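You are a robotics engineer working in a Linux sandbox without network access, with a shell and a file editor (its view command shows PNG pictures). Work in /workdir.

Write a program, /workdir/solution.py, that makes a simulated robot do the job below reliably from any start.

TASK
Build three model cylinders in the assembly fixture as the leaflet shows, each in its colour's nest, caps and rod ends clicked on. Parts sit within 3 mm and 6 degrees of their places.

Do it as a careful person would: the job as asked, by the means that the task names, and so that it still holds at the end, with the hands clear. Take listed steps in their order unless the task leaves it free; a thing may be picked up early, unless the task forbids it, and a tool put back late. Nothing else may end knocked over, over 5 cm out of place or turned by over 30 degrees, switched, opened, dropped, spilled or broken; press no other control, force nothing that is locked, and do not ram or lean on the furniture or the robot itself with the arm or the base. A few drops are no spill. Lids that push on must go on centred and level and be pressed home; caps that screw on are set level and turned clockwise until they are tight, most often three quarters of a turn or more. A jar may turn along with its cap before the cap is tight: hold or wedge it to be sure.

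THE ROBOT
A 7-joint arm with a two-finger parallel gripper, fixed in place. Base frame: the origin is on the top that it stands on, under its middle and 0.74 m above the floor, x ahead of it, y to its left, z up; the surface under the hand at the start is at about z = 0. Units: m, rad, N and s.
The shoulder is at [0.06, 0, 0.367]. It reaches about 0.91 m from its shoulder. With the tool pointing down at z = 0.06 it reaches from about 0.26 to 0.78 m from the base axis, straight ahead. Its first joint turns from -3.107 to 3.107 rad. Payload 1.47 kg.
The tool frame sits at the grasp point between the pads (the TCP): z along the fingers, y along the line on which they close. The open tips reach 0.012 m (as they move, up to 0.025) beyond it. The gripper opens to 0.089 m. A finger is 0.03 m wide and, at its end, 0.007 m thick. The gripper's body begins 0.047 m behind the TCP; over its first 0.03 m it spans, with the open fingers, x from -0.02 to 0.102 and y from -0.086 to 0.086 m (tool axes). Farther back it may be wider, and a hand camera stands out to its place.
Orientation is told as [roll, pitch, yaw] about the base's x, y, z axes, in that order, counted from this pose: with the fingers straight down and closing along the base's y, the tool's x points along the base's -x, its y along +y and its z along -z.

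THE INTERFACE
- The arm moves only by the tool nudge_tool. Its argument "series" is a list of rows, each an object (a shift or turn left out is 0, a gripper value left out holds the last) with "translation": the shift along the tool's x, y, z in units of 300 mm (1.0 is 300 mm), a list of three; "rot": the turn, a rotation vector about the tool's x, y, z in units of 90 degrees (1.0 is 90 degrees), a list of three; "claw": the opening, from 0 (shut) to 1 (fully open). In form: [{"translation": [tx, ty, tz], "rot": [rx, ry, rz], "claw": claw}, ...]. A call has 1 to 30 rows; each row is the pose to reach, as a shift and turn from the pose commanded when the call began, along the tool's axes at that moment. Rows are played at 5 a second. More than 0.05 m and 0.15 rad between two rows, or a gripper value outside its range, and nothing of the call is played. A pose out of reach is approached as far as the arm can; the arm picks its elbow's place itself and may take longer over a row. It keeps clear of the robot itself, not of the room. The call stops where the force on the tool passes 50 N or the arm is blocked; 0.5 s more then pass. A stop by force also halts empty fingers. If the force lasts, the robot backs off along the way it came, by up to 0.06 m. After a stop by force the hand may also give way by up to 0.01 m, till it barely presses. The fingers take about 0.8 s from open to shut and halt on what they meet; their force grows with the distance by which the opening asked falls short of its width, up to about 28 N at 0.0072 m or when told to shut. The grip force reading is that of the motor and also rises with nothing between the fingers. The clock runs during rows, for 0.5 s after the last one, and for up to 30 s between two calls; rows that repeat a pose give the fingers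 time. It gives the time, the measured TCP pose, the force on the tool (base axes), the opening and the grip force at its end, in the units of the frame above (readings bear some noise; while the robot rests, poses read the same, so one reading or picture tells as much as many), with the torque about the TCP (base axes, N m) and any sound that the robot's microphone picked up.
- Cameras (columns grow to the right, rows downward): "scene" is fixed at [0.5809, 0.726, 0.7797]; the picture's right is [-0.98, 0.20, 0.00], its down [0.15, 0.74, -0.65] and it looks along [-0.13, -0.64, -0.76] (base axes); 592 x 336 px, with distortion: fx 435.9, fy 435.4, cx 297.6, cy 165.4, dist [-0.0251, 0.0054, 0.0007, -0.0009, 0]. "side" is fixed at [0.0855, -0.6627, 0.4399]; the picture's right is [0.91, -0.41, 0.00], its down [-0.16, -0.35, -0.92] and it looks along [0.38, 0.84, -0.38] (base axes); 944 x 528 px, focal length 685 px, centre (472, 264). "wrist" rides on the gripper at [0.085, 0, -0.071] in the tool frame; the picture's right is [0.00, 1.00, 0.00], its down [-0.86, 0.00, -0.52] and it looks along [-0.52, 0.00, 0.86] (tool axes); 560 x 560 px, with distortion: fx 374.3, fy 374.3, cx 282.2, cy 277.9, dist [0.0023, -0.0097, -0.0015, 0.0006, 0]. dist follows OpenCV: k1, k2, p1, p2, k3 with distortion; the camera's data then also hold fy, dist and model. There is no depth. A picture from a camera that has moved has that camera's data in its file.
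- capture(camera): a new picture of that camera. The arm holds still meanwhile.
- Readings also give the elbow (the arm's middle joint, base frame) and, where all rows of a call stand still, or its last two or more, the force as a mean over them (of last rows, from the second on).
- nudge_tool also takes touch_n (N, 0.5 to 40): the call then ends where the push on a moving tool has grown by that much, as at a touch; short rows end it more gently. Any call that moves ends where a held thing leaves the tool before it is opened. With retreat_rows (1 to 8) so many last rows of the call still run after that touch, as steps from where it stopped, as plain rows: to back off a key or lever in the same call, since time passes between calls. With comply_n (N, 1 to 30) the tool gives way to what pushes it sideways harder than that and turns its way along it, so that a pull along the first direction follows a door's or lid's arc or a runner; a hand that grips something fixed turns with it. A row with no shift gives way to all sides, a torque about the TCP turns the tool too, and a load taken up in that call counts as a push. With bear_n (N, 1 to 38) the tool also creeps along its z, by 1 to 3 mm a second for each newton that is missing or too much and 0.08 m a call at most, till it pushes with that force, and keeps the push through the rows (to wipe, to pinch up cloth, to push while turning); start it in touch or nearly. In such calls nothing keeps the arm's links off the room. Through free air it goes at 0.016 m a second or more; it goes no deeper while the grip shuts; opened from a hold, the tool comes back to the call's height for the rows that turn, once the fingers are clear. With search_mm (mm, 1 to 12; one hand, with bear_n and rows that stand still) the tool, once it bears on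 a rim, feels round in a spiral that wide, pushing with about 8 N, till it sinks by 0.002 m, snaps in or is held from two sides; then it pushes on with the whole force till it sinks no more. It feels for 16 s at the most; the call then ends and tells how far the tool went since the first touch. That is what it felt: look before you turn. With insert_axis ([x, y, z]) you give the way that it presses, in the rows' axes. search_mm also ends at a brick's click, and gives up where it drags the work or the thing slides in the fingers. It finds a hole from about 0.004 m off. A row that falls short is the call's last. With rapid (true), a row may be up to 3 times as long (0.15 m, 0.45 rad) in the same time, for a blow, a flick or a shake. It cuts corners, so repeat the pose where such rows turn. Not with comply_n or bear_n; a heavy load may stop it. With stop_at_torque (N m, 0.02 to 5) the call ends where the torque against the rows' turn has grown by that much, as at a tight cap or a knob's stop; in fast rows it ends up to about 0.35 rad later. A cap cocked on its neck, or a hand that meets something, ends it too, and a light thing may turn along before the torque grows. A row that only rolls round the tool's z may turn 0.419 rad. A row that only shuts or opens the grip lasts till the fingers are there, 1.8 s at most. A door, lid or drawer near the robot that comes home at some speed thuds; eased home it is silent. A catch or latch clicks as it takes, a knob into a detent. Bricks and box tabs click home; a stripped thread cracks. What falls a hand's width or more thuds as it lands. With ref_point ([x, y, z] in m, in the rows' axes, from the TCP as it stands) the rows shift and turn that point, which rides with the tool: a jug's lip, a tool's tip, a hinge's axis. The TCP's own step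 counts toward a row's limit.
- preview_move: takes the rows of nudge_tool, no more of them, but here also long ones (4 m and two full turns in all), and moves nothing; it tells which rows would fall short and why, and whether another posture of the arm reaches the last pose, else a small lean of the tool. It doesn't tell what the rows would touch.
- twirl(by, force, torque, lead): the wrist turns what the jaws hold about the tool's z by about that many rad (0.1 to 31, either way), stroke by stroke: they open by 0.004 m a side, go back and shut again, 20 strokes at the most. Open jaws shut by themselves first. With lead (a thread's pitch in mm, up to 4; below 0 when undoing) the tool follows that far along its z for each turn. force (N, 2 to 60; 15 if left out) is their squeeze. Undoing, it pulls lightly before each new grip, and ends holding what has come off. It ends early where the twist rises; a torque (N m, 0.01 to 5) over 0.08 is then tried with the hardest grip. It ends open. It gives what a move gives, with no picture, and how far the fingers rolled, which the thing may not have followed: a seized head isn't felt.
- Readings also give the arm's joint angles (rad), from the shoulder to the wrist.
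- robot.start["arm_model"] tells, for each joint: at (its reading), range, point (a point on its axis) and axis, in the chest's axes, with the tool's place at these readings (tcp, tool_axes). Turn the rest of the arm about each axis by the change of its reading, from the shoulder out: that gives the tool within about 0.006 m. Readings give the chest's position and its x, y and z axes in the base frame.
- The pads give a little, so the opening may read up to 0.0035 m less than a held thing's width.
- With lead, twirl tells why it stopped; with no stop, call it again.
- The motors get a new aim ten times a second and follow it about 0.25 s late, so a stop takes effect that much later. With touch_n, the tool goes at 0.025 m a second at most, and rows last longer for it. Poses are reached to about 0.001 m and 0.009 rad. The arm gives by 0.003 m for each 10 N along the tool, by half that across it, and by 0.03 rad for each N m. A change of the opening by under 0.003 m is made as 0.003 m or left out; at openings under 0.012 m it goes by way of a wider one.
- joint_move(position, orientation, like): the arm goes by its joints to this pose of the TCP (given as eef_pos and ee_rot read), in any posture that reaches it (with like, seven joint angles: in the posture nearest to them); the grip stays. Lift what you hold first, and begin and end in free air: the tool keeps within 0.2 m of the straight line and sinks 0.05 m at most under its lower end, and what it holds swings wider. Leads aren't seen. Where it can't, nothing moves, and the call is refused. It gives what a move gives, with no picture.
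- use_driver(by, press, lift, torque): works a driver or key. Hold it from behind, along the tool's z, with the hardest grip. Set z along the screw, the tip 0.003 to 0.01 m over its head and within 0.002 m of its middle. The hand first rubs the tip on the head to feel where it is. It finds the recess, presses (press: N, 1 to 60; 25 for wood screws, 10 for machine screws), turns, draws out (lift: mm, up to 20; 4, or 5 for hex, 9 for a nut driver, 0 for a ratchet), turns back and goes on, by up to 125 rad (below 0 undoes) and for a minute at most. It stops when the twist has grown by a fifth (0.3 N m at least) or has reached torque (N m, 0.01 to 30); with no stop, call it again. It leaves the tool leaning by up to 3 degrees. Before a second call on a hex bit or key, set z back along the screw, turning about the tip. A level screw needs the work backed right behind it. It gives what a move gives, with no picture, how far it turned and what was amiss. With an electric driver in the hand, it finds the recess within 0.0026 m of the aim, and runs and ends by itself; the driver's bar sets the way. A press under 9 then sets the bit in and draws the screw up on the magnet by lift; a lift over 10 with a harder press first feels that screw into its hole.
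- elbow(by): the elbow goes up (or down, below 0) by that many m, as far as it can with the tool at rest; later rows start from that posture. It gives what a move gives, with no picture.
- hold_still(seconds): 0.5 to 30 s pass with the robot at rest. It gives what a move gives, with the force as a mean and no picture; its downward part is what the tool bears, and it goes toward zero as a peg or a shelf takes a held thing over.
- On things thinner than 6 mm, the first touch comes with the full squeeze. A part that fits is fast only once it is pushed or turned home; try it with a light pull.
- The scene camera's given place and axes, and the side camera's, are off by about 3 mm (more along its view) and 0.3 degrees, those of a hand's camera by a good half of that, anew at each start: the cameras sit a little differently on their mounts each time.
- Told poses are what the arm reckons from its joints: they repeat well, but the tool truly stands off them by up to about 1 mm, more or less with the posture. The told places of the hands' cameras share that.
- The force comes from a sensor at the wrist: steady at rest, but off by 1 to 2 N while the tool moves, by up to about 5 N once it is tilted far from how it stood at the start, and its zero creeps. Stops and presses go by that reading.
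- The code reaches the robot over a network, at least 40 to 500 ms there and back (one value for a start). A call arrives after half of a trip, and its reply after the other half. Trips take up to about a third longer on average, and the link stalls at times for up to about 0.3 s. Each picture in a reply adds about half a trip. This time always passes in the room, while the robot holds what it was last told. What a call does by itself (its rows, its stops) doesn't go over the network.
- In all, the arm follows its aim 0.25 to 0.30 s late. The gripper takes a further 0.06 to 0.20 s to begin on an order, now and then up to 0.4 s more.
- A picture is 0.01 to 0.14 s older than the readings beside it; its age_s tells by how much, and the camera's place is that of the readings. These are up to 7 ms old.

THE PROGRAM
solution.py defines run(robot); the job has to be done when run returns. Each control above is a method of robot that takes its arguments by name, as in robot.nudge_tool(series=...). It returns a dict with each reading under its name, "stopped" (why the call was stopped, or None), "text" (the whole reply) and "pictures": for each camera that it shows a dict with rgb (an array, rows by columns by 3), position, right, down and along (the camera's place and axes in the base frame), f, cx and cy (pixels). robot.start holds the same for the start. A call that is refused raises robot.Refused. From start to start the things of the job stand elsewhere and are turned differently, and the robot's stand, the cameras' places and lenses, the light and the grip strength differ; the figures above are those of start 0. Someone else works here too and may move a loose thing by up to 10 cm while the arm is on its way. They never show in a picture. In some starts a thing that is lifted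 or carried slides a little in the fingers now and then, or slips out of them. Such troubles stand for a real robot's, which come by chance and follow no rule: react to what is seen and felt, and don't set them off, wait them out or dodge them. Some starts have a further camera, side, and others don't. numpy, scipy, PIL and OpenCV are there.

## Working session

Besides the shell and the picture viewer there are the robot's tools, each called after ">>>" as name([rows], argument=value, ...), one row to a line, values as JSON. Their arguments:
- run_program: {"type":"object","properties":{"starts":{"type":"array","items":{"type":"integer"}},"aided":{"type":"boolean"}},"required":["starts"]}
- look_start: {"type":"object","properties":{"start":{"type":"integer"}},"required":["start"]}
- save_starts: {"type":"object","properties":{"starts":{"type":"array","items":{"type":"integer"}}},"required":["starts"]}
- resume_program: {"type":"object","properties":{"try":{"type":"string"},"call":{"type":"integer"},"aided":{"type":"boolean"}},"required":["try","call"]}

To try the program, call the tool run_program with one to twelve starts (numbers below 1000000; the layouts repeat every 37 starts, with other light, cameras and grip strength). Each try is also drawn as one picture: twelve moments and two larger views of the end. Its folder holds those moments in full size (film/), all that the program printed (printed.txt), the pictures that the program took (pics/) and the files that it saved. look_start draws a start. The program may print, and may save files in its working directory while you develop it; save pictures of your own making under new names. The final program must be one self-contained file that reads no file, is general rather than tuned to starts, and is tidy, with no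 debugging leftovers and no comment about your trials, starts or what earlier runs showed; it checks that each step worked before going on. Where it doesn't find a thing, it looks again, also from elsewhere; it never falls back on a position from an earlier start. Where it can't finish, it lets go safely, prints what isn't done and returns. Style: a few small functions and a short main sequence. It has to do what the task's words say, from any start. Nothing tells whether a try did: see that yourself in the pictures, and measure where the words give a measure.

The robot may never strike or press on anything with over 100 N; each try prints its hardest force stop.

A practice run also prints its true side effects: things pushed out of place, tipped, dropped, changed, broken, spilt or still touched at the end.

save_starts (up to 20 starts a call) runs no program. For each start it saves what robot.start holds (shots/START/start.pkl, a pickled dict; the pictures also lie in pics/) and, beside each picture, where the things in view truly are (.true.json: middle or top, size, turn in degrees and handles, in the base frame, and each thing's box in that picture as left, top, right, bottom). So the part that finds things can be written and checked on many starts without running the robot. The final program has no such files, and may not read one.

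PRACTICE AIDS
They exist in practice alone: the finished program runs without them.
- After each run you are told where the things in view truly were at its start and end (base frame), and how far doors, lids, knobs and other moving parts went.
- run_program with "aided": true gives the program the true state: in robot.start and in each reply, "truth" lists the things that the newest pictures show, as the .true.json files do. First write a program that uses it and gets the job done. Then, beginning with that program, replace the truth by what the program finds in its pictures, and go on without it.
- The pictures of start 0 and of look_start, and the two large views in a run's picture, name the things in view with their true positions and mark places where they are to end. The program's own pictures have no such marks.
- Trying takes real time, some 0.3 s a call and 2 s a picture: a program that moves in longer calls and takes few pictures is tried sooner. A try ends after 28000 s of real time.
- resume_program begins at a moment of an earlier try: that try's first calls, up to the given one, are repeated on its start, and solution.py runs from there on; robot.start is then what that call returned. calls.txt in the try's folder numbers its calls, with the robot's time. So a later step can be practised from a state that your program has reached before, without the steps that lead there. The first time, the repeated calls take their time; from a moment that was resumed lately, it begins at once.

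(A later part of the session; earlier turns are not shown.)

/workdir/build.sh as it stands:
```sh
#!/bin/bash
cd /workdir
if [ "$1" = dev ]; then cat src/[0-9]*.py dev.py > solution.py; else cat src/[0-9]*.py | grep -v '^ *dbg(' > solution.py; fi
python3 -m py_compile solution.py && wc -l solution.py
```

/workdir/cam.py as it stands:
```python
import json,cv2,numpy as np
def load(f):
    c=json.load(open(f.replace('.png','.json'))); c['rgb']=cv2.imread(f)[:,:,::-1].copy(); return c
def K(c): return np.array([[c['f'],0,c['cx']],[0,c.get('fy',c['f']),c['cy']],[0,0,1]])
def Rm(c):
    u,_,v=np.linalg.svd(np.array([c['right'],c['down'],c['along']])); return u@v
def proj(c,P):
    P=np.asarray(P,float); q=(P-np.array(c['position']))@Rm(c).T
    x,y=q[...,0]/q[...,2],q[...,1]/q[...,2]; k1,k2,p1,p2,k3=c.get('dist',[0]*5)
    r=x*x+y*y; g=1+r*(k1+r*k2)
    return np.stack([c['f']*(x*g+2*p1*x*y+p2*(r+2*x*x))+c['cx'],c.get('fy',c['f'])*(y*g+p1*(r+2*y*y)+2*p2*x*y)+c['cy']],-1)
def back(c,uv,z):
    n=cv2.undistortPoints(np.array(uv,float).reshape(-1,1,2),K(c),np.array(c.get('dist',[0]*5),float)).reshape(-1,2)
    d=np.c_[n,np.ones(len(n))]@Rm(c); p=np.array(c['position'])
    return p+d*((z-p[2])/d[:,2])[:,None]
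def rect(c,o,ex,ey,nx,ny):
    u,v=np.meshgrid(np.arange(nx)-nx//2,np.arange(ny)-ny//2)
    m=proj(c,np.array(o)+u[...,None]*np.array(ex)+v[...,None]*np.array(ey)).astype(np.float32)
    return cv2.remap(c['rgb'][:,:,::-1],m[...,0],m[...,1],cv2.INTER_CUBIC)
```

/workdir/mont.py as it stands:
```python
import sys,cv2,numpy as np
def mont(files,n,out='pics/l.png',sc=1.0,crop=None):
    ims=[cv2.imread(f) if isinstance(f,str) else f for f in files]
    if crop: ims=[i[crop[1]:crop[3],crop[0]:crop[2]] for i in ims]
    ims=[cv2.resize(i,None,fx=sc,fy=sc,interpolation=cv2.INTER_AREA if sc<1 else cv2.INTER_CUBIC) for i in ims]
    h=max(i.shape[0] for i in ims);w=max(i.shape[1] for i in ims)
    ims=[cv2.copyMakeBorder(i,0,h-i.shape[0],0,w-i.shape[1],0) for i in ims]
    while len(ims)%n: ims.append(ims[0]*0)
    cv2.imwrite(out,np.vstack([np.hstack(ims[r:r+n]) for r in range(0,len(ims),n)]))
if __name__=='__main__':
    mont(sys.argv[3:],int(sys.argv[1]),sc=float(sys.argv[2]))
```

```bash
cd /workdir; cat src/40_parts.py src/50_bench.py src/60_arm.py
```

```text
def fit_leaflet(views, fixture):
    """The leaflet's frame: its paper is warmer in colour than the bench all along its border."""
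    share = np.linspace(0.05, 0.95, 20)[:, None]
    left, top_left, _, right, top_right, _ = LEAFLET
    border = np.vstack([left + share * (right - left), left + share / 2 * (top_left - left),
                        right + share / 2 * (top_right - right)])
    inward = np.repeat([unit(top_left - left), [1, 0, 0], [-1, 0, 0]], len(share), 0)

    def contrast(place, gap):
        sides = fixture.to_base(Frame(*place).to_base(border + gap * np.array([inward, -inward])))
        total = 0
        for view in views:
            warmth = np.log(view.colours(sides) + 1) @ [1, 0, -1]
            total += np.sum(np.clip(warmth[0] - warmth[1], -0.12, 0.12) * view.sees(sides).all(0))
        return total

    place = np.array([0.0, 0.22, 0.0])
    for share_of_range, gap in ((1.0, 0.01), (0.4, 0.004), (0.15, 0.002)):
        for sweep in ([0, 0.1, 0], [0.2, 0, 0], [0, 0, 0.12]):
            tries = place + np.outer(np.linspace(-1, 1, 41) * share_of_range, sweep)
            scores = np.array([contrast(p, gap) for p in tries])
            place = tries[scores >= scores.max() - 0.03 * np.ptp(scores)].mean(0)
    return Frame(*fixture.to_base(place)[:2], fixture.yaw + place[2])


# ---------------------------------------------------------------- finding parts

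def outline(solid, eye):
    """The edges of a solid that show from `eye` (in the solid's frame), and their tangents."""
    pieces, distance, side = [], np.hypot(*eye[:2]), np.arctan2(eye[1], eye[0])
    for radius, bottom, top in solid:
        count = int(24 + 2000 * radius)
        pieces.append(circle(radius, top, count))
        if distance > radius and top > bottom:
            points, tangents = circle(radius, bottom, count)
            near = points[:, :2] @ eye[:2] > radius ** 2
            pieces.append((points[near], tangents[near]))
            rise = np.arange(bottom + 0.001, top, 0.002 * np.linalg.norm(eye) / distance)[:, None] * UP
            pieces += [(rise + radius * flat(side + sign * np.arccos(radius / distance)), UP + 0 * rise)
                       for sign in (-1, 1)]
    points, tangents = (np.vstack(column) for column in zip(*pieces))
    hidden = np.zeros(len(points), bool)
    for radius, bottom, top in solid:
        for z in np.linspace(bottom, top, 12 * (top > bottom)):
            crossing = points + (eye - points) * (z - points[:, 2:]) / (eye[2] - points[:, 2:])
            hidden |= (z > points[:, 2] + 1e-4) & (np.hypot(*crossing.T[:2]) < radius - 3e-4)
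    return points[~hidden], tangents[~hidden]


def fit_solid(views, solid, at, reaches=(3, 2)):
    """Shift an upright solid level till its outline fits: its foot, and for each view a score up to 1."""
    at = np.array(at, float)
    for reach in reaches:
        matches = [match_outline(view, solid, at, reach) for view in views]
        slopes, misses, weights = (np.concatenate(column) for column in zip(*matches))
        shift = np.zeros(2)
        for scale in np.maximum(reach / 2.0 ** np.arange(5), 0.8):
            trust = weights / weights.max(initial=1e-9) / (1 + ((misses - slopes @ shift) / scale) ** 2)
            shift = np.linalg.solve(slopes.T * trust @ slopes + 1e5 * np.eye(2), slopes.T @ (trust * misses))
        at[:2] += shift
    return at, np.array([weight @ (abs(miss - slope @ shift) < 1) for slope, miss, weight in matches])


def match_outline(view, solid, at, reach):
    """For each point of the outline: how it moves per level shift, how far its edge is, and a weight.
    These distances and `reach` count in tolerances: 1.2 pixels, or 0.8 mm if that is more."""
    points, tangents = outline(solid, view.eye - at)
    points, tolerance = points + at, max(1.2, 0.0008 * view.focal[0] / np.linalg.norm(view.eye - at))
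    found, normal, weight = view.edges(points, tangents, reach * tolerance)
    pixels, normal = view.project(points), normal / tolerance
    slopes = [((view.project(points + 1e-4 * e) - pixels) * normal).sum(1) / 1e-4 for e in np.eye(3)[:2]]
    shown = max(view.sees(points).sum(), 0.7 * len(points))
    return np.transpose(slopes), ((found - pixels) * normal).sum(1), weight / shown


def rims(view):
    """Yield (solid, foot) wherever the picture, redrawn as from straight above, shows a solid's top rim
    or any turn of a spring."""
    step = view.eye[2] / 330
    middle = view.on_plane(view.centre, 0.0)
    middle = view.eye + (middle - view.eye) * min(1.0, 2 * view.eye[2] / np.linalg.norm(middle - view.eye))
    x, y = np.meshgrid(*[np.arange(-320, 320) * step] * 2)
    pixels = view.project(np.dstack([middle[0] + x, middle[1] + y, 0 * x]))
    image = cv2.GaussianBlur(view.sample(pixels), (0, 0), 0.8)
    field = ((cv2.Sobel(image, -1, 1, 0) + 1j * cv2.Sobel(image, -1, 0, 1)) ** 2).sum(-1)
    field *= view.sample(pixels, view.free) / (abs(field) + 40 ** 2)
    for solid in {kind.solid for kind in KINDS.values()}:
        radius, _, top = solid[0]
        gain = view.eye[2] / (view.eye[2] - top)
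        size = int(radius * gain / step) + 3
        u, v = np.meshgrid(*[np.arange(-size, size + 1)] * 2)
        rim = np.exp(-(np.hypot(u, v) - radius * gain / step) ** 2)
        kernel = rim / rim.sum() * np.exp(2j * np.arctan2(v, u))
        score = sum(cv2.filter2D(np.float32(f(field)), -1, f(kernel)) for f in (np.real, np.imag))
        peaks = (score > 0.27) & (score == cv2.dilate(score, np.ones((size, size))))
        for spot in np.c_[middle[0] + x[peaks], middle[1] + y[peaks]]:
            for z in (0.0, top / 2, top) if solid == COIL else (top,):
                yield solid, at_height(spot + (view.eye[:2] - spot) * z / view.eye[2], 0.0)


def appearance(view, solid, at):
    """The colour of a part's top in parts of the bench's, and the share of plain bench around it."""
    radius, _, top = solid[0]
    lean = top / 2 * np.linalg.norm((view.eye - at)[:2]) / view.eye[2]
    face = np.vstack([circle(share * radius, top)[0] for share in (0.6, 0.75, 0.9)]) + at
    around = np.vstack([circle(radius + lean + gap, top / 2)[0] for gap in (0.003, 0.007, 0.011)]) + at
    face, around = (view.colours(p)[view.sees(p)] + 5 for p in (face, around))
    if min(len(face), len(around)) < 20:
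        return np.ones(3), 0.0
    shade = np.median(around, 0)
    even, tinted = abs(np.log(around / shade)).max(1) < 0.2, np.ptp(np.log(around / view.bench), axis=1) > 0.13
    return np.median(face, 0) / shade, np.mean(even & ~tinted)


def hue(colour):
    red, green, blue = colour
    return "red" if red > 1.6 * green else "yellow" if red > 1.6 * blue else "blue" if blue > 1.4 * red else "grey"


def identify(views, solid, at):
    """The part that stands here with this shape, by all the views that show the place; else None."""
    views = [view for view in views if view.shows(solid_points(solid, at), 0.7)]
    if not views:
        return None
    at, fits = fit_solid(views, solid, at)
    colours, plain = zip(*(appearance(view, solid, at) for view in views))
    colour, score = np.median(colours, 0), np.mean(fits * plain) * (1 if len(views) > 1 else 0.85)
    for name, kind in KINDS.items():
        if (kind.solid, kind.hue) == (solid, hue(colour)) and kind.shade[0] < colour[1] < kind.shade[1]:
            return Part(name, at, score) if score > 0.25 else None
    return None


def solid_points(solid, at):
    return np.vstack([circle(radius, z, 24)[0] for radius, *ends in solid for z in ends]) + at


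# ---------------------------------------------------------------- what is known of the bench

class Bench:
    """The fixture, the leaflet, the loose parts and what has been built so far."""

    def __init__(self, fixture):
        self.fixture, self.leaflet, self.parts = fixture, None, []
        self.nests = [fixture.to_base([x, 0, 0]) for x in NEST_X]
        self.built = [[] for _ in NEST_X]

    def assemblies(self):
        """The points of what stands in each nest."""
        return [np.vstack([solid_points(KINDS[name].solid, nest + KINDS[name].seat * UP) for name in names])
                for nest, names in zip(self.nests, self.built) if names]

    def things(self, but=None):
        """Points on the fixture and on all parts."""
        return np.vstack([self.fixture.to_base(box_points(((*a[:2], b[2]), b), 0.004)) for a, b in FIXTURE]
                         + [solid_points(KINDS[p.name].solid, p.at) for p in self.parts if p is not but]
                         + self.assemblies())

    def easel(self):
        """Points on the leaflet and on the floor of its easel."""
        left, top, _, right = LEAFLET[:4]
        shares = box_points(((0, 0, 0), (1, 1, 0)), 0.03)
        paper = left + shares[:, :1] * (right - left) + shares[:, 1:2] * (top - left)
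        return self.leaflet.to_base(np.vstack([paper, box_points((left, LEAFLET[5]), 0.015)]))

    def obstacles(self, but=None):
        """Points on everything that the hand has to keep off."""
        wall = self.leaflet.to_base(box_points(((-0.7, 0.2, 0), (0.7, 0.2, 0.4)), 0.03))
        plate = box_points((np.subtract(PLATE[0], 0.008), np.add(PLATE[1], 0.008)), 0.015)
        column = [circle(0.09, z)[0] for z in np.arange(0, 0.4, 0.03)]
        return np.vstack([self.things(but), self.easel(), wall, plate] + column)

    def mask(self, view):
        """Hide all that isn't open bench from a view, and measure the bench's colour in it."""
        fixture = [self.fixture.to_base(box_points(box, 0.02)) for box in FIXTURE]
        for points in fixture + self.assemblies() + [self.easel(), box_points(PLATE, 0.02)]:
            view.hide(points, 2)
        spots = self.fixture.to_base(box_points(WORK_AREA, 0.01))
        if view.sees(spots).sum() > 50:
            view.bench = np.median(view.colours(spots)[view.sees(spots)], 0) + 5

    def spots(self):
        """Places on the bench that the upright tool reaches with ease."""
        grid = self.fixture.to_base(box_points(((-0.34, -0.2, 0), (0.34, 0.16, 0)), 0.02))
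        return [spot for spot in grid if 0.28 < span(spot) < 0.66]

    def has_room(self, at, radius):
        local = self.fixture.from_base(at)
        return (box_distance(local, WORK_AREA) < 0.11
                and min(box_distance(local, box) for box in FIXTURE) > radius - 0.004)

    def note(self, views):
        """Take in the parts that these pictures show and drop those that they show to be gone."""
        for view in views:
            self.mask(view)
        guesses = [identify([view], solid, at) for view in views for solid, at in rims(view)
                   if self.has_room(at, solid[0][0])]
        found = [identify(views, KINDS[guess.name].solid, guess.at) for guess in guesses + self.parts if guess]
        found = sorted(filter(None, found), key=lambda part: -part.score)
        parts = []
        for part in found + [old for old in self.parts if not is_gone(old, views)]:
            if not any(overlap(part, other) for other in parts):
                parts.append(part)
        self.parts = parts

    def forget(self, part):
        self.parts = [other for other in self.parts if other is not part]


def overlap(a, b):
    return np.linalg.norm(a.at - b.at) < KINDS[a.name].solid[0][0] + KINDS[b.name].solid[0][0] - 0.002


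def is_gone(part, views):
    solid = KINDS[part.name].solid
    return any(view.shows(solid_points(solid, part.at)) and fit_solid([view], solid, part.at)[1][0] < 0.2
               for view in views)

# ---------------------------------------------------------------- moving

class Pose(namedtuple("Pose", "at heading tilt")):
    """Where the TCP is, which way the camera stands from it and how far the fingers lean that way."""

    @property
    def axes(self):
        return tool_axes(self.heading, self.tilt)

    def backed(self, distance):
        return self._replace(at=self.at - distance * self.axes[:, 2])

    def raised(self, z):
        return self._replace(at=at_height(self.at, z))


class Arm:
    """Moves the tool to poses in the base frame and keeps the elbow upright."""

    def __init__(self, robot):
        self.robot, self.mount, self.snapped = robot, np.zeros(6), False
        self.at, self.axes = np.zeros(3), np.eye(3)
        self.take(robot.start)

    def take(self, reply, trust=1.0):
        """Note a reply and draw the reckoned command toward the measured pose."""
        self.reply = reply
        self.measured = np.array(reply["eef_pos"])
        axes = Rotation.from_euler("xyz", reply["ee_rot"]).as_matrix() @ tool_axes(np.pi)
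        slack = Rotation.from_matrix(self.axes.T @ axes).as_rotvec()
        if reply["stopped"] or np.linalg.norm(self.measured - self.at) > 0.002 or np.linalg.norm(slack) > 0.02:
            trust = 1.0
        self.at = self.at + trust * (self.measured - self.at)
        self.axes = self.axes @ Rotation.from_rotvec(trust * slack).as_matrix()
        self.width = reply["gripper_width"]
        self.snapped |= "snap" in reply["text"]

    @property
    def pose(self):
        heading = np.arctan2(self.axes[0, 1], -self.axes[1, 1])
        return Pose(self.at, heading, np.arctan2(self.axes[2, 0], -self.axes[2, 2]))

    def rows(self, poses):
        return [dict(translation=(self.axes.T @ (p.at - self.at) / 0.3).tolist(),
                     rot=(Rotation.from_matrix(self.axes.T @ p.axes).as_rotvec() / (np.pi / 2)).tolist())
                for p in poses]

    def reaches(self, *poses):
        return not self.robot.preview_move(series=self.rows(poses)).get("would fall short")

    def move(self, *goals, width=None, step=0.04, **options):
        """Go through the goals; False if the move was stopped or fell short."""
        poses = between(self.pose, *goals, step=step)
        while poses:
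            batch, poses = poses[:28], poses[28:]
            rows = self.rows(batch if poses else batch + batch[-1:])
            if width is not None:
                rows[0]["claw"] = min(width / OPEN, 1.0)
            reply = self.robot.nudge_tool(series=rows, **options)
            self.at, self.axes = batch[-1].at, batch[-1].axes
            self.take(reply, 0.4)
            if reply["stopped"] or np.linalg.norm(self.measured - batch[-1].at) > 0.012:
                return False
        return True

    def grip(self, width):
        self.take(self.robot.nudge_tool(series=[dict(claw=min(width / OPEN, 1.0))]), 0.0)

    def bear(self, force, **options):
        self.take(self.robot.nudge_tool(series=[dict(translation=[0, 0, 0])] * 8, bear_n=force, **options))

    def unwind(self, at):
        """Go to `at` and take the upright posture, with the camera on the outer side."""
        start = self.pose
        self.move(start.raised(at[2]), Pose(at, start.heading + bearing(at) - bearing(start.at), 0.0), width=OPEN)
        self.take(self.robot.joint_move(position=at.tolist(), orientation=[0.0, 0.0, np.pi],
                                        like=[0.0, -0.2, 0.0, 2.1, 0.0, 1.2, 0.0]))

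    def raise_elbow(self):
        aside = (np.array(self.reply["elbow"]) - SHOULDER) @ flat(bearing(self.at) + np.pi / 2)
        if abs(aside) > 0.09:
            self.take(self.robot.elbow(by=0.2), 0.4)

    def look(self):
        return View(self.robot.capture(camera="wrist")["pictures"]["wrist"], self.mount, self.width)


def between(*poses, step=0.04, turn_step=0.125):
    """Poses along straight lines; the hand turns the way that keeps its last joint off the limit."""
    path = []
    for a, b in zip(poses, poses[1:]):
        first, last = (bearing(p.at) + wrap(p.heading - bearing(p.at)) for p in (a, b))
        turn = np.hypot(last - first, b.tilt - a.tilt)
        count = 1 + int(max(np.linalg.norm(b.at - a.at) / step, turn / turn_step))
        path += [Pose(a.at + s * (b.at - a.at), first + s * (last - first), a.tilt + s * (b.tilt - a.tilt))
                 for s in np.arange(1, count + 1) / count]
    return path
```

```bash
cd /workdir; cat src/70_plan.py src/80_look.py src/90_job.py; cat src/dev.py 2>/dev/null || cat dev.py
```

```text
# ---------------------------------------------------------------- planning

HOVER = 0.075
CARRY = 0.027
ENOUGH_ROOM = 0.005


def clearance(obstacles, pose, widths, sweep=0.0):
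    """The hand's distance from the obstacles at this pose and for `sweep` behind it."""
    near = (obstacles[np.linalg.norm(obstacles - pose.backed(0.14).at, axis=1) < 0.25] - pose.at) @ pose.axes
    boxes = HAND + [box for width in widths for box in finger_boxes(width)]
    lowest = min((pose.at + box_points(box) @ pose.axes.T)[:, 2].min() for box in HAND)
    return min(box_distance(near, (np.subtract(low, sweep * UP), high)).min(initial=lowest) for low, high in boxes)


def wrist_distance(pose):
    plane = bearing(pose.at)
    offset = tool_axes(plane, pose.tilt * np.cos(pose.heading - plane))[:, 0]
    return np.linalg.norm(pose.backed(0.2468).at - 0.076 * offset - SHOULDER)


def opening(name):
    return KINDS[name].grip[0] + 0.012


def grasps(part, yaw):
    """Yield (cost, pose) for the ways to take a part: upright or leaning, mid-pad or near a pad's edge."""
    width, bottom, top = KINDS[part.name].grip
    for heading, tilt, offset in itertools.product(yaw + np.arange(48) * np.pi / 24,
                                                   (0, -0.3, -0.45, -0.6, 0.25, 0.45, 0.65, 0.85),
                                                   (0, -0.005, 0.005, -0.01, 0.01, -0.0115, 0.0115)):
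        turn = abs(wrap(heading - bearing(part.at)))
        low = max(bottom - 0.003, 0.002) if tilt else bottom
        entry = low + abs(np.sin(tilt)) * (HALF_PAD + np.sign(tilt) * offset)
        if turn < (1.3 if tilt else 2.0) and entry < top - 0.0045:
            tips = tool_axes(heading, tilt) @ [offset, 0, tip_length(width)]
            yield (0.0005 * turn + 0.15 * abs(offset) + 0.003 * (abs(tilt) + 1) * (tilt != 0),
                   Pose(at_height(part.at, entry) - tips, heading, tilt))


def plan_grasp(arm, bench, part):
    """The cheapest grasp with enough room that the arm reaches; None if there is none."""
    obstacles, widths = bench.obstacles(but=part), (opening(part.name), KINDS[part.name].grip[0])
    best, best_worth = None, -1.0
    for cost, pose in sorted(grasps(part, bench.fixture.yaw), key=lambda grasp: grasp[0]):
        if ENOUGH_ROOM - cost <= best_worth:
            break
        if 0.135 < wrist_distance(pose) < 0.636:
            room = min(clearance(obstacles, pose, widths, HOVER), ENOUGH_ROOM)
            if room > max(best_worth + cost, 0.0005) and is_reachable(arm, pose):
                best, best_worth = pose, room - cost
    dbg("plan", part.name, part.at, part.score, best and (best.at.round(4), round(wrap(best.heading - bearing(part.at)), 2), best.tilt), best_worth)
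    return best


def is_reachable(arm, pose):
    """Poses well away from the robot's body need no preview."""
    if box_distance(at_height(pose.at, 0.08), PLATE) > 0.13 and wrist_distance(pose) < 0.62:
        return True
    return arm.reaches(*between(arm.pose, pose.backed(HOVER), step=0.1, turn_step=0.4), pose)


def travel(arm, bench, goal, width=None):
    """Up, across at a height that clears everything, and down to the goal."""
    obstacles = bench.obstacles()
    for z in (0.13, 0.19, 0.26, 0.33):
        across = [pose.raised(max(z, pose.at[2])) for pose in (arm.pose, goal)]
        if all(clearance(obstacles, pose, [width or arm.width]) > 0.01 for pose in between(*across)):
            break
    arm.move(*across, goal, width=width)
    arm.raise_elbow()


def carry(arm, bench, hold, goal):
    """Bring a part over the goal, low and round other things, so that it stays upright if it slips out."""
    obstacles, things = bench.obstacles(), bench.things()
    plan = cKDTree(things[:, :2])

    def risk(via):
        legs = [np.linspace(a[:2], b[:2], 30) for a, b in ((arm.at, via), (via, goal.at))]
        return sum(np.linalg.norm(leg[0] - leg[-1]) * (0.1 + np.mean(plan.query(leg)[0] < 0.035)) for leg in legs)

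    def height(pose):
        points = pose.at + hold.points @ pose.axes.T
        under = things[np.concatenate(plan.query_ball_point(points[:, :2], 0.014)).astype(int), 2]
        low = pose.at[2] - points[:, 2].min() + max(CARRY, under.max(initial=0) + 0.011)
        return max(low + np.arange(0, 0.08, 0.01),
                   key=lambda z: min(clearance(obstacles, pose.raised(z), [arm.width]), 0.006) - 0.01 * z)

    path = between(arm.pose, goal._replace(at=min([goal.at] + bench.spots(), key=risk)), goal, step=0.02)
    heights = maximum_filter1d([height(pose) for pose in path], 3)
    arm.move(arm.pose.raised(heights[0]), *(pose.raised(z) for pose, z in zip(path, heights)), step=0.025)
    arm.raise_elbow()
    return holds(arm, hold.name)


# ---------------------------------------------------------------- looking about

def overview(spot, height=0.34):
    """A pose from which the camera looks down on this spot of the bench."""
    heading, reach = bearing(spot), np.clip(span(spot), 0.15, 0.85)
    tilt = np.interp(reach, [0.15, 0.35, 0.55, 0.85], [-0.3, 0.0, 0.26, 0.7])
    eye = at_height(SHOULDER, height) + flat(heading) * (reach + height * np.tan(0.26 - tilt))
    return Pose(eye - tool_axes(heading, tilt) @ CAMERA, heading, tilt)


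def look_from(arm, poses):
    views = []
    for pose in poses:
        arm.move(arm.pose.raised(max(arm.at[2], pose.at[2])), pose, width=OPEN)
        arm.raise_elbow()
        views.append(arm.look())
    return views


def survey(arm, fixture, height=0.34):
    spots = [(-0.11, -0.14), (-0.33, -0.14), (-0.33, 0.12), (-0.11, 0.12),
             (0.11, 0.12), (0.33, 0.12), (0.33, -0.14), (0.11, -0.14)]
    return look_from(arm, [overview(fixture.to_base([x, y, 0]), height) for x, y in spots])


def find_fixture(arm):
    hub = np.array([0.47, 0.0, 0.36])
    arm.unwind(hub)
    for heading, tilt in ((0, 0.2), (-1.0, -0.1), (1.0, -0.1), (1.0, 0.5), (-1.0, 0.5), (0, 0.7), (0, -0.3)):
        arm.move(Pose(hub, heading, tilt))
        frame = spot_fixture(arm.look())
        if frame:
            return frame
    raise Trouble("the fixture isn't in sight")


def measure_fixture(arm, frame):
    """Look at the labels from several sides: the exact frame, the nests' colours and the camera's mount."""
    middle = frame.to_base([0, -0.03, 0])
    views = look_from(arm, [Pose(at_height(middle, z), bearing(middle) + turn, 0.0)
                            for z, turn in ((0.2, -1.4), (0.2, 0.0), (0.2, 1.4), (0.11, 0.7), (0.11, -0.7))])
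    frame, arm.mount, agree = fit_fixture(views, frame, arm.mount, (9, 5, 3, 2))
    dbg("CAL", list(map(float, frame)), arm.mount.round(6).tolist(), agree)
    if agree < 0.7:
        raise Trouble("the fixture's labels can't be made out")
    middles = frame.to_base([np.mean(swatch, 0) for swatch in SWATCHES])
    swatches = np.median([view.colours(middles) for view in views], 0)
    red = np.argmax(swatches[:, 0] / swatches[:, 1])
    black = min({0, 1, 2} - {red}, key=lambda i: swatches[i].sum())
    return frame, ["red" if i == red else "black" if i == black else "silver" for i in range(3)]


def find_part(arm, bench, name, last_seen):
    """The surest part of this kind; if none is known, look where one was, then everywhere."""
    def known():
        return max((part for part in bench.parts if part.name == name), key=lambda p: p.score, default=None)

    if last_seen is not None:
        aside = 0.06 * flat(bearing(last_seen) + np.pi / 2)
        bench.note(look_from(arm, [overview(last_seen + aside, 0.3), overview(last_seen - aside, 0.3)]))
    for height in (0.34, 0.28):
        if not known():
            bench.note(survey(arm, bench.fixture, height))
    if not known():
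        raise Trouble(f"no {name} is to be found")
    return known()


# ---------------------------------------------------------------- handling parts

class Hold(namedtuple("Hold", "name foot tilt")):
    """A part in the fingers: `foot` is its foot in the tool frame."""

    @property
    def points(self):
        return solid_points(KINDS[self.name].solid, 0) @ tool_axes(0, self.tilt) + self.foot

    def pose(self, foot, heading):
        return Pose(foot - tool_axes(heading, self.tilt) @ self.foot, heading, self.tilt)


def holds(arm, name):
    return -0.004 < arm.width - KINDS[name].grip[0] < 0.003


def look_closely(arm, bench, part, grasp):
    """Look at the part from two sides, ending over it; the part as now seen, or None if it has gone."""
    hover, obstacles = grasp.backed(HOVER), bench.obstacles()
    inward = -np.copysign(1.0, wrap(hover.heading - bearing(hover.at)))
    sides = [hover._replace(heading=hover.heading + inward)] if not hover.tilt else []
    first = next((p for p in sides if clearance(obstacles, p, [OPEN]) > 0.01), hover.backed(0.05))
    travel(arm, bench, first, width=opening(part.name))
    views = [arm.look()]
    arm.move(hover)
    views.append(arm.look())
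    bench.parts = [p._replace(score=0.0) if p is part else p for p in bench.parts]
    bench.note(views)
    for seen in bench.parts:
        if seen.name == part.name and seen.score and np.linalg.norm(seen.at - part.at) < 0.02 and not is_gone(seen, views[1:]):
            return seen
    return None


def pick(arm, bench, part):
    """Take a part off the bench; None if that failed."""
    grasp = plan_grasp(arm, bench, part)
    part = grasp and look_closely(arm, bench, part, grasp)
    grasp = part and plan_grasp(arm, bench, part)
    if not grasp:
        return None
    bench.forget(part)
    if abs(wrap(grasp.heading - arm.pose.heading)) > 0.3 or abs(grasp.tilt - arm.pose.tilt) > 0.1:
        travel(arm, bench, grasp.backed(HOVER))
    if arm.move(grasp.backed(0.06), grasp, step=0.005, touch_n=6):
        foot = (part.at - arm.at) @ arm.axes * [1, 0, 1]
        arm.grip(0.0)
        if holds(arm, part.name) and arm.move(grasp.backed(CARRY / np.cos(grasp.tilt)), step=0.015) and holds(arm, part.name):
            return Hold(part.name, foot, grasp.tilt)
    let_go(arm, part.name)
    return None


def let_go(arm, name):
    arm.grip(max(opening(name), arm.width + 0.006))
    arm.move(arm.pose.backed(max(0.0, 0.115 - arm.at[2])), step=0.02)


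def set_down(arm, bench, hold):
    """Stand the held part on the nearest free spot at which it can be taken straight from above."""
    obstacles, turn = bench.obstacles(), wrap(arm.pose.heading - bearing(arm.at)) * (hold.tilt == 0)
    low = obstacles[obstacles[:, 2] < 0.11]
    for spot in sorted(bench.spots(), key=lambda spot: np.linalg.norm(spot - arm.at)):
        if np.linalg.norm((low - spot)[:, :2], axis=1).min() > 0.04:
            pose = hold.pose(spot, bearing(spot) + turn)
            if clearance(obstacles, pose, [opening(hold.name)], HOVER) > ENOUGH_ROOM and is_reachable(arm, pose):
                break
    else:
        raise Trouble(f"there is no room to set the {hold.name} down")
    if carry(arm, bench, hold, pose):
        arm.move(pose.raised(pose.at[2] - 0.001), step=0.003, touch_n=4)
        bench.parts.append(Part(hold.name, spot, 2.0))
    let_go(arm, hold.name)


def fetch(arm, bench, name):
    """Get a part of this kind upright into the fingers, with the tool upright too."""
    lost_at = None
    for _ in range(8):
        part = find_part(arm, bench, name, lost_at)
        hold = pick(arm, bench, part)
        lost_at = None if hold else part.at
        if hold and not hold.tilt:
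            return hold
        if hold:
            set_down(arm, bench, hold)
    raise Trouble(f"the {name} can't be picked up")


# ---------------------------------------------------------------- building

def fitting_heading(bench):
    """The hand's heading at the nests: its fingers close along their row."""
    across = bench.fixture.yaw + np.array([0.5, -0.5]) * np.pi
    return across[np.argmin(abs(wrap(across - bearing(bench.nests[1]))))]


def insert(arm, bench, index, hold):
    """Lower the held part into its place and release it; it stays in the fingers if it doesn't go in."""
    entry = max([TOP] + [KINDS[name].seat + KINDS[name].solid[-1][2] for name in bench.built[index]])
    rest = KINDS[hold.name].seat + (0.015 if hold.name == "spring" else 0.0)
    goal = hold.pose(at_height(bench.nests[index], rest), fitting_heading(bench))
    if not carry(arm, bench, hold, goal):
        return
    for force in (5, 9):
        if holds(arm, hold.name) and arm.measured[2] > goal.at[2] + 0.003:
            arm.move(goal.raised(arm.at[2]), goal.raised(goal.at[2] - 0.0005), step=0.003, touch_n=force)
            dbg("lowered", hold.name, arm.measured[2] - goal.at[2], (arm.measured - goal.at)[:2] * 1000)
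    if arm.measured[2] - goal.at[2] < min(0.012, 0.6 * (entry - rest)):
        let_go(arm, hold.name)


def is_seated(arm, bench, index, name):
    """Whether a look at the nest shows the part in its place; a piston counts by its rod."""
    kind = KINDS[name]
    solid, least = ([(kind.solid[1][0], 0.024, kind.solid[1][2])], 0.33) if "piston" in name else (kind.solid, 0.56)
    place, above = at_height(bench.nests[index], kind.seat), at_height(bench.nests[index], 0.11)
    for turn in (0.0, 0.7):
        pose = Pose(above, fitting_heading(bench) + turn, 0.0)
        if turn or np.linalg.norm(arm.at - above) > 0.015:
            arm.move(arm.pose.raised(0.11), pose, width=0.05)
        view = arm.look()
        seen, (fit,) = fit_solid([view], solid, place, (4, 3, 2))
        dbg("seated", name, (seen - place) @ view.tool * 1000, fit, arm.snapped)
        if fit > least and np.linalg.norm(seen - place) < 0.003:
            return True
    return False


def click_on(arm, bench, index, name):
    """Press a part home with the finger tips, which on a cap stand on both sides of the rod."""
    kind, width = KINDS[name], 0.022 * (name == "cap")
    top = at_height(bench.nests[index], kind.seat + kind.solid[0][2] + tip_length(width))
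    touch = Pose(top, fitting_heading(bench), 0.0)
    for force in (26, 36):
        arm.move(touch.raised(0.11), width=width)
        arm.move(touch.backed(0.004), step=0.01)
        arm.bear(force, comply_n=2)
        arm.move(arm.pose.backed(0.05), step=0.02)
        if arm.snapped:
            return
    raise Trouble(f"the {name} doesn't click")


def build_in(arm, bench, index, name):
    for _ in range(6):
        hold = fetch(arm, bench, name)
        arm.snapped = False
        insert(arm, bench, index, hold)
        here = arm.at
        if holds(arm, name):
            set_down(arm, bench, hold)
        elif np.linalg.norm((here - bench.nests[index])[:2]) < 0.03 and is_seated(arm, bench, index, name):
            bench.built[index].append(name)
            return click_on(arm, bench, index, name) if name in ("cap", "rod end") else None
        else:
            dbg("DROPPED", name, here)
            bench.note(look_from(arm, [overview(here + 0.04 * flat(a), 0.24) for a in (0, 2.1, 4.2)]))
    raise Trouble(f"the {name} doesn't go in")


def leaflet_steps(colours):
    """(nest, part) in the leaflet's order."""
    stacks = [(f"{colour} housing", "small piston" if colour == "black" else "large piston",
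               "spring", "cap", "rod end") for colour in colours]
    return [(index, stack[step]) for step in range(5) for index, stack in enumerate(stacks)]


def run(robot):
    arm = Arm(robot)
    fixture, colours = measure_fixture(arm, find_fixture(arm))
    bench, views = Bench(fixture), survey(arm, fixture)
    bench.leaflet = fit_leaflet(views, fixture)
    bench.note(views)
    try:
        for index, name in leaflet_steps(colours):
            build_in(arm, bench, index, name)
    except Trouble as trouble:
        print("Not done:", trouble)
    arm.move(arm.pose.raised(0.25))


import json
_run = run
RNG = np.random.default_rng(1)
def DROP(): return 0
class _Log:
    def __init__(s, robot):
        s._r = robot; s.start = robot.start; s.Refused = robot.Refused; s.f = open('log.txt', 'w'); s.n = 0; s.k = 0; s.width = 0
    def __getattr__(s, name):
        fn = getattr(s._r, name)
        def call(**kw):
            import sys
            if name == 'nudge_tool' and sys._getframe(2).f_code.co_name == 'carry' and sys._getframe(3).f_code.co_name == 'insert':
                d = DROP()
                if d:
                    rows = kw['series']; T = np.array([x['translation'] for x in rows]) * 0.3
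                    far = np.nonzero(np.linalg.norm((T - T[-1])[:, :2], axis=1) > d)[0]; k = min(far[-1] + 1 if len(far) else 0, len(rows) - 1)
                    rows = [dict(x) for x in rows[:k + 2]]; rows[k]['claw'] = min(1, (s.width + 0.008) / 0.0888)
                    fn(series=rows); s.n += 1; s.f.write(f"{s.n} INJECT d={d:.3f}\n## INJECT {d:.3f}\n")
                    kw = dict(series=[dict(claw=0.0)]); r = dict(fn(**kw)); r['stopped'] = 'injected'
                else: r = fn(**kw)
            else: r = fn(**kw)
            s.n += 1; s.width = r.get('gripper_width', s.width)
            if name == 'capture' and 'truth' in r: s.f.write('#T ' + json.dumps([(t['name'], t['centre'], t['tilt']) for t in r['truth']]) + '\n')
            who = '<'.join(f.f_code.co_name for f in (sys._getframe(1), sys._getframe(2), sys._getframe(3)))
            o = {k: v for k, v in kw.items() if k != 'series'}
            if 'eef_pos' in r:
                extra = [l[:110] for l in r['text'].split('\n') if l.split(':')[0] not in ('clock','eef_pos','ee_rot','ft_force','ft_torque','gripper_width','grasp_force','joint angles','elbow',"joints allow a turn about the tool's z of",'chest position','chest axes','mean force','stops so far')]
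                s.f.write(f"{s.n} t{r['clock']} {name[:5]} {who} {o or ''} p{r['eef_pos']} r{r['ee_rot']} F{r['ft_force']} w{r['gripper_width']} g{r['grasp_force']} q{r['joint angles']} e{r['elbow']} {extra or ''}\n")
            else:
                if name == 'capture': s.k += 1
                s.f.write(f"{s.n} {name} #{s.k} {who} {o or ''} {r['text'][:150]}\n")
            s.f.flush(); s.last = r
            return r
        return call
def run(robot):
    global LOG
    LOG = _Log(robot)
    _run(LOG)
def dbg(*a):
    if 'LOG' in globals(): LOG.f.write('## ' + ' '.join(str(np.round(x, 4).tolist()) if isinstance(x, (np.ndarray, float, np.floating)) else str(x) for x in a) + '\n')
```

```bash
cd /workdir; cat off.py t16.py t17.py resume.py; cat /tmp/body.txt; ls runs
```

```text
"""offline helpers: exec the program's source, load the views of a run"""
import glob,re,json,numpy as np,cv2
from cam import load
from tr import things
from mont import mont
exec(''.join(open(f).read() for f in sorted(glob.glob('/workdir/src/[0-9]*.py'))))
def dbg(*a): pass
def cal(r):
    for f in ('log.txt','printed.txt'):
        try: t=open(r+'/'+f).read()
        except FileNotFoundError: continue
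        m=re.search(r'CAL (\[.*?\]) (\[.*?\])',t)
        if m: return Frame(*json.loads(m[1])),np.array(json.loads(m[2]))
def survey(r,n=8):
    fr,mount=cal(r)
    return fr,[View(load(f),mount,OPEN) for f in sorted(glob.glob(r+'/pics/*wrist.png'))[-n:]]
RUNS=sorted(glob.glob('runs/009*')+glob.glob('runs/010*'),key=lambda r:int(r.split('start')[1]))
def num(r): return int(r.split('start')[1])%37
def bgr(v): return np.clip(v.rgb,0,255).astype(np.uint8)[:,:,::-1].copy()
def dots(im,v,P,col=(0,255,0),r=0):
    for u in v.project(np.asarray(P)): cv2.circle(im,tuple(np.round(u).astype(int).tolist()),r,col,-1)
def calls(r):
    """{call number: (who, view)} for captures of a dev run, with the gripper width then"""
    fr,mount=cal(r); w=OPEN; out={}
    for l in open(r+'/log.txt'):
        m=re.search(r' w([0-9.]+) g',l)
        if m: w=float(m[1])
        m=re.match(r'(\d+) capture #\d+ (\S+)',l)
        if m: out[int(m[1])]=(m[2],w)
    return out
def view(r,n):
    C=calls(r); F=sorted(glob.glob(r+"/pics/*wrist.png"),key=lambda f:int(f.split("/")[-1].split("_")[0]))[-len(C):]
    return View(load(F[list(C).index(n)]),cal(r)[1],C[n][1])
def zoom(v,at,solid=None,half=0.04,size=360,txt='',mask=True):
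    c=np.array(at)+[0,0,solid[-1][2]/2 if solid else 0]; u=v.project(c); h=half*374/np.linalg.norm(v.eye-c); k=size/2/h
    im=bgr(v)
    if mask: im[v.free==0]=im[v.free==0]//2+np.array([0,0,50],np.uint8)
    im=cv2.warpAffine(im,np.array([[1/k,0,u[0]-h],[0,1/k,u[1]-h]]),(size,size),flags=cv2.INTER_CUBIC|cv2.WARP_INVERSE_MAP)
    if solid:
        P,T=outline(solid,v.eye-at); P=P+at; f,n,w=v.edges(P,T,2.5); px=v.project(P); ms=abs(((f-px)*n).sum(1))
        for p,m_,w_ in zip((px-u+h)*k,ms,w): cv2.circle(im,tuple(np.round(p).astype(int).tolist()),1,(0,255,0) if m_<1.2 and w_>0.5 else (0,255,255) if m_<1.2 and w_>0.1 else (0,0,255),-1)
    cv2.putText(im,txt,(2,14),0,0.5,(255,255,0)); return im
from off import *
import sys
def cases(r):
    L=open(r+'/log.txt').read().split('\n'); out=[]
    for i,l in enumerate(L):
        m=re.match(r'## DROPPED ([a-z ]+) (\[.*\])',l)
        if m:
            ns=[];T=None
            for x in L[i+1:]:
                if re.match(r'\d+ capture',x): 
                    if len(ns)==4: break
                    ns.append(int(x.split()[0]))
                if x.startswith('#T'): T=json.loads(x[3:])
            out.append((m[1],np.array(json.loads(m[2])),ns,T))
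    return out
if __name__=='__main__':
    r='runs/'+sys.argv[1]; ims=[]
    for name,here,ns,T in cases(r):
        v=view(r,ns[0]); ims.append(zoom(v,at_height(here,0.02),half=0.1,size=380,txt=name,mask=False))
        print(name,here,[(t[1],t[2]) for t in T or [] if name in t[0]])
    while len(ims)%5: ims.append(0*ims[0])
    cv2.imwrite('pics/l.png',np.vstack([np.hstack(ims[i:i+5]) for i in range(0,len(ims),5)]))
from t16 import *
ims=[]
for r,k,at,h in (('020_start10',8,[0.519,0.092,0.025],0.02),('022_start1',5,[0.487,-0.019,0.016],0.035),('022_start1',5,[0.467,0.091,0.021],0.035)):
    c=cases('runs/'+r)[k]
    for n in c[2]: ims.append(zoom(view('runs/'+r,n),np.array(at),half=h,size=300,mask=False))
for n in (130,132,134): ims.append(zoom(view('runs/015_start3',n if n<134 else 131+2*0+0) if False else view('runs/015_start3',[k for k in calls('runs/015_start3') if k>128][(n-130)//2]),np.array([0.411,0.159,0.008]),half=0.02,size=300,mask=False))
ims+= [zoom(view('runs/020_start10',n),np.array([0.505,0.229,0.009]),half=0.02,size=300,mask=False) for n in cases('runs/020_start10')[6][2][:3]]
cv2.imwrite('pics/l.png',np.vstack([np.hstack(ims[i:i+6]) for i in range(0,18,6)]))
"""python3 resume.py RUN CALL 'python body' : dev build whose run() restores bench state of RUN at CALL"""
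import sys,re,json,subprocess
r,n,body=sys.argv[1],int(sys.argv[2]),sys.argv[3]
subprocess.run(['./build.sh','dev'])
from off import *
R='runs/'+r; fr,mount=cal(R); C=calls(R); ks=[k for k in C if 'survey<run' in C[k][0] or 'survey' in C[k][0]][:8]
V=[view(R,k) for k in ks]; B=Bench(fr); B.leaflet=fit_leaflet(V,fr); B.note(V)
open('solution.py','a').write(f'''
def _run(robot):
    arm=Arm(robot); arm.mount=np.array({mount.tolist()}); bench=Bench(Frame(*{list(map(float,fr))})); bench.leaflet=Frame(*{list(map(float,B.leaflet))})
    dbg("CAL", {list(map(float,fr))}, {mount.tolist()}, 1)
    colours=["red","black","silver"]
    bench.parts=[Part(n,np.array(a),s) for n,a,s in {[(p.name,p.at.tolist(),float(p.score)) for p in B.parts]}]
    def done(k):
        for i,nm in leaflet_steps(colours)[:k]: bench.built[i].append(nm)
        gone=[nm for _,nm in leaflet_steps(colours)[:k]]
        bench.parts=[p for p in bench.parts if gone.count(p.name)<[nm for _,nm in leaflet_steps(colours)].count(p.name)]
'''+''.join('    '+l+'\n' for l in body.split('\n')))
def drops(steps, lo=0.005, hi=0.06):
    globals()['DROP']=lambda: RNG.uniform(lo,hi)
    for i,nm in steps:
        hold=fetch(arm,bench,nm); insert(arm,bench,i,hold); here=arm.at; dbg("DROPPED",nm,here)
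        look_from(arm,[overview(here+0.07*flat(bearing(here)+a),0.22) for a in (0.8,2.4,4.0,5.6)])
002_start10
003_start0
004_start0
005_start0
006_start0
007_start0
008_start11
008_start18
008_start2
008_start3
008_start8
008_start9
009_start11
009_start3
009_start8
010_start0
010_start10
010_start12
010_start17
010_start18
010_start19
010_start2
010_start4
010_start7
011_start18
012_start0
013_start0
014_start0
014_start10
014_start18
015_start1
015_start2
015_start3
015_start7
016_start2
017_start2
018_start2
019_start1
019_start10
019_start3
019_start7
020_start10
021_start3
022_start1
```

View /workdir/start0/pics/000_scene.png

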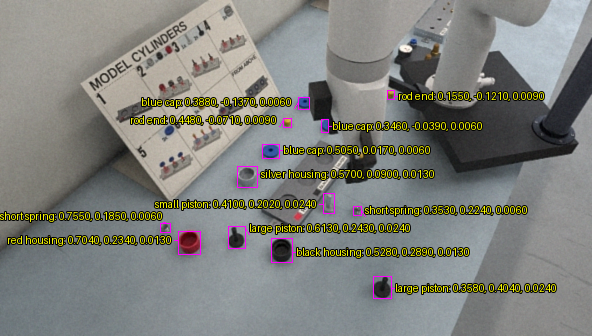

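```bash
cd /workdir; ./build.sh dev; ls shots | tr '\n' ' '; python3 - <<'E'
import glob,json,collections
for d in sorted(glob.glob('shots/*'),key=lambda s:int(s.split('/')[1])):
    names=set()
    c=collections.Counter()
    for f in glob.glob(d+'/**/*scene*.true.json',recursive=True):
        j=json.load(open(f)); j=j if isinstance(j,list) else j.get('things',j)
        c=collections.Counter(t['name'] for t in j)
    print(d,dict(c)) if int(d.split('/')[1])<4 else None
E
cat sm.py lg.sh
```

```text
983 solution.py
0 1 10 11 12 13 14 15 16 17 18 19 2 3 4 5 6 7 8 9 shots/0 {'red housing': 1, 'large piston': 2, 'short spring': 3, 'black housing': 1, 'small piston': 1, 'silver housing': 1, 'blue cap': 3, 'rod end': 3}
shots/1 {'red housing': 1, 'large piston': 2, 'short spring': 3, 'black housing': 1, 'small piston': 1, 'silver housing': 1, 'blue cap': 3, 'rod end': 3, 'leaflet': 1}
shots/2 {'red housing': 1, 'large piston': 2, 'short spring': 3, 'black housing': 1, 'small piston': 1, 'silver housing': 1, 'blue cap': 3, 'rod end': 3, 'leaflet': 1}
shots/3 {'red housing': 1, 'large piston': 2, 'short spring': 3, 'black housing': 1, 'small piston': 1, 'silver housing': 1, 'blue cap': 3, 'rod end': 3}
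"""one line per insertion: plan / in-hand / lowered / seated"""
import sys,re,json
for r in sys.argv[1:]:
    print('==',r); n=0; line=''
    for l in open('runs/'+r+'/log.txt'):
        m=re.match(r'(\d+) ',l)
        if m:
            n=int(m[1])
            if 'left the tool' in l: line+=f' LEFT@{n}'
            h=re.search(r'heard: ([a-z ,]+)',l)
            if h: line+=f' <{h[1]}>'
            if False: pass
            elif 'bear<' in l: line+=' bear F'+re.search(r'F(\[.*?\])',l)[1].replace(' ','')
            if 'set_down' in l and 'touch_n' in l: line+=' SETDOWN'
        elif l.startswith('## plan'):
            m=re.match(r'## plan ([a-z ]+) (\[.*?\]) (\S+) (.*)',l); t=re.search(r'\),\s*(-?[0-9.]+)\)',m[4])
            line+=f" p{n}" + ('' if t and float(t[1])==0 else f"(t{t[1]})" if t else '(None)')
        elif l.startswith('## inhand'):
            m=re.match(r'## inhand ([a-z ]+) \[.*?\] (\[.*?\]) (\S+)',l); d=json.loads(m[2]); line+=f" | {m[1]} hand {d[0]:.1f},{d[1]:.1f} {float(m[3]):.2f}"
        elif l.startswith('## lowered'):
            line+=' low %.1f'%(1000*float(re.match(r'## lowered [a-z ]+ (\S+)',l)[1]))
        elif l.startswith('## seated'):
            m=re.match(r'## seated ([a-z ]+) (\[.*?\]) (\S+) ?(\S*)',l); d=json.loads(m[2]); print(line+f" seat {d[0]:.1f},{d[1]:.1f} {float(m[3]):.2f} @{n}"); line=''
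        elif l.startswith('## ') and not l.startswith('## CAL'): line+=' '+l[3:].strip()[:70]
    print(line)
#!/bin/bash
# lg.sh run from to : compact log
awk -v a=${2:-0} -v b=${3:-99999} '/^[0-9]/{n=$1} n>=a&&n<=b' runs/$1/log.txt | sed -E 's/ q\[[^]]*\] e\[[^]]*\]//; s/, /,/g; s/ g[0-9.]+ / /' | cut -c1-${W:-230}
```

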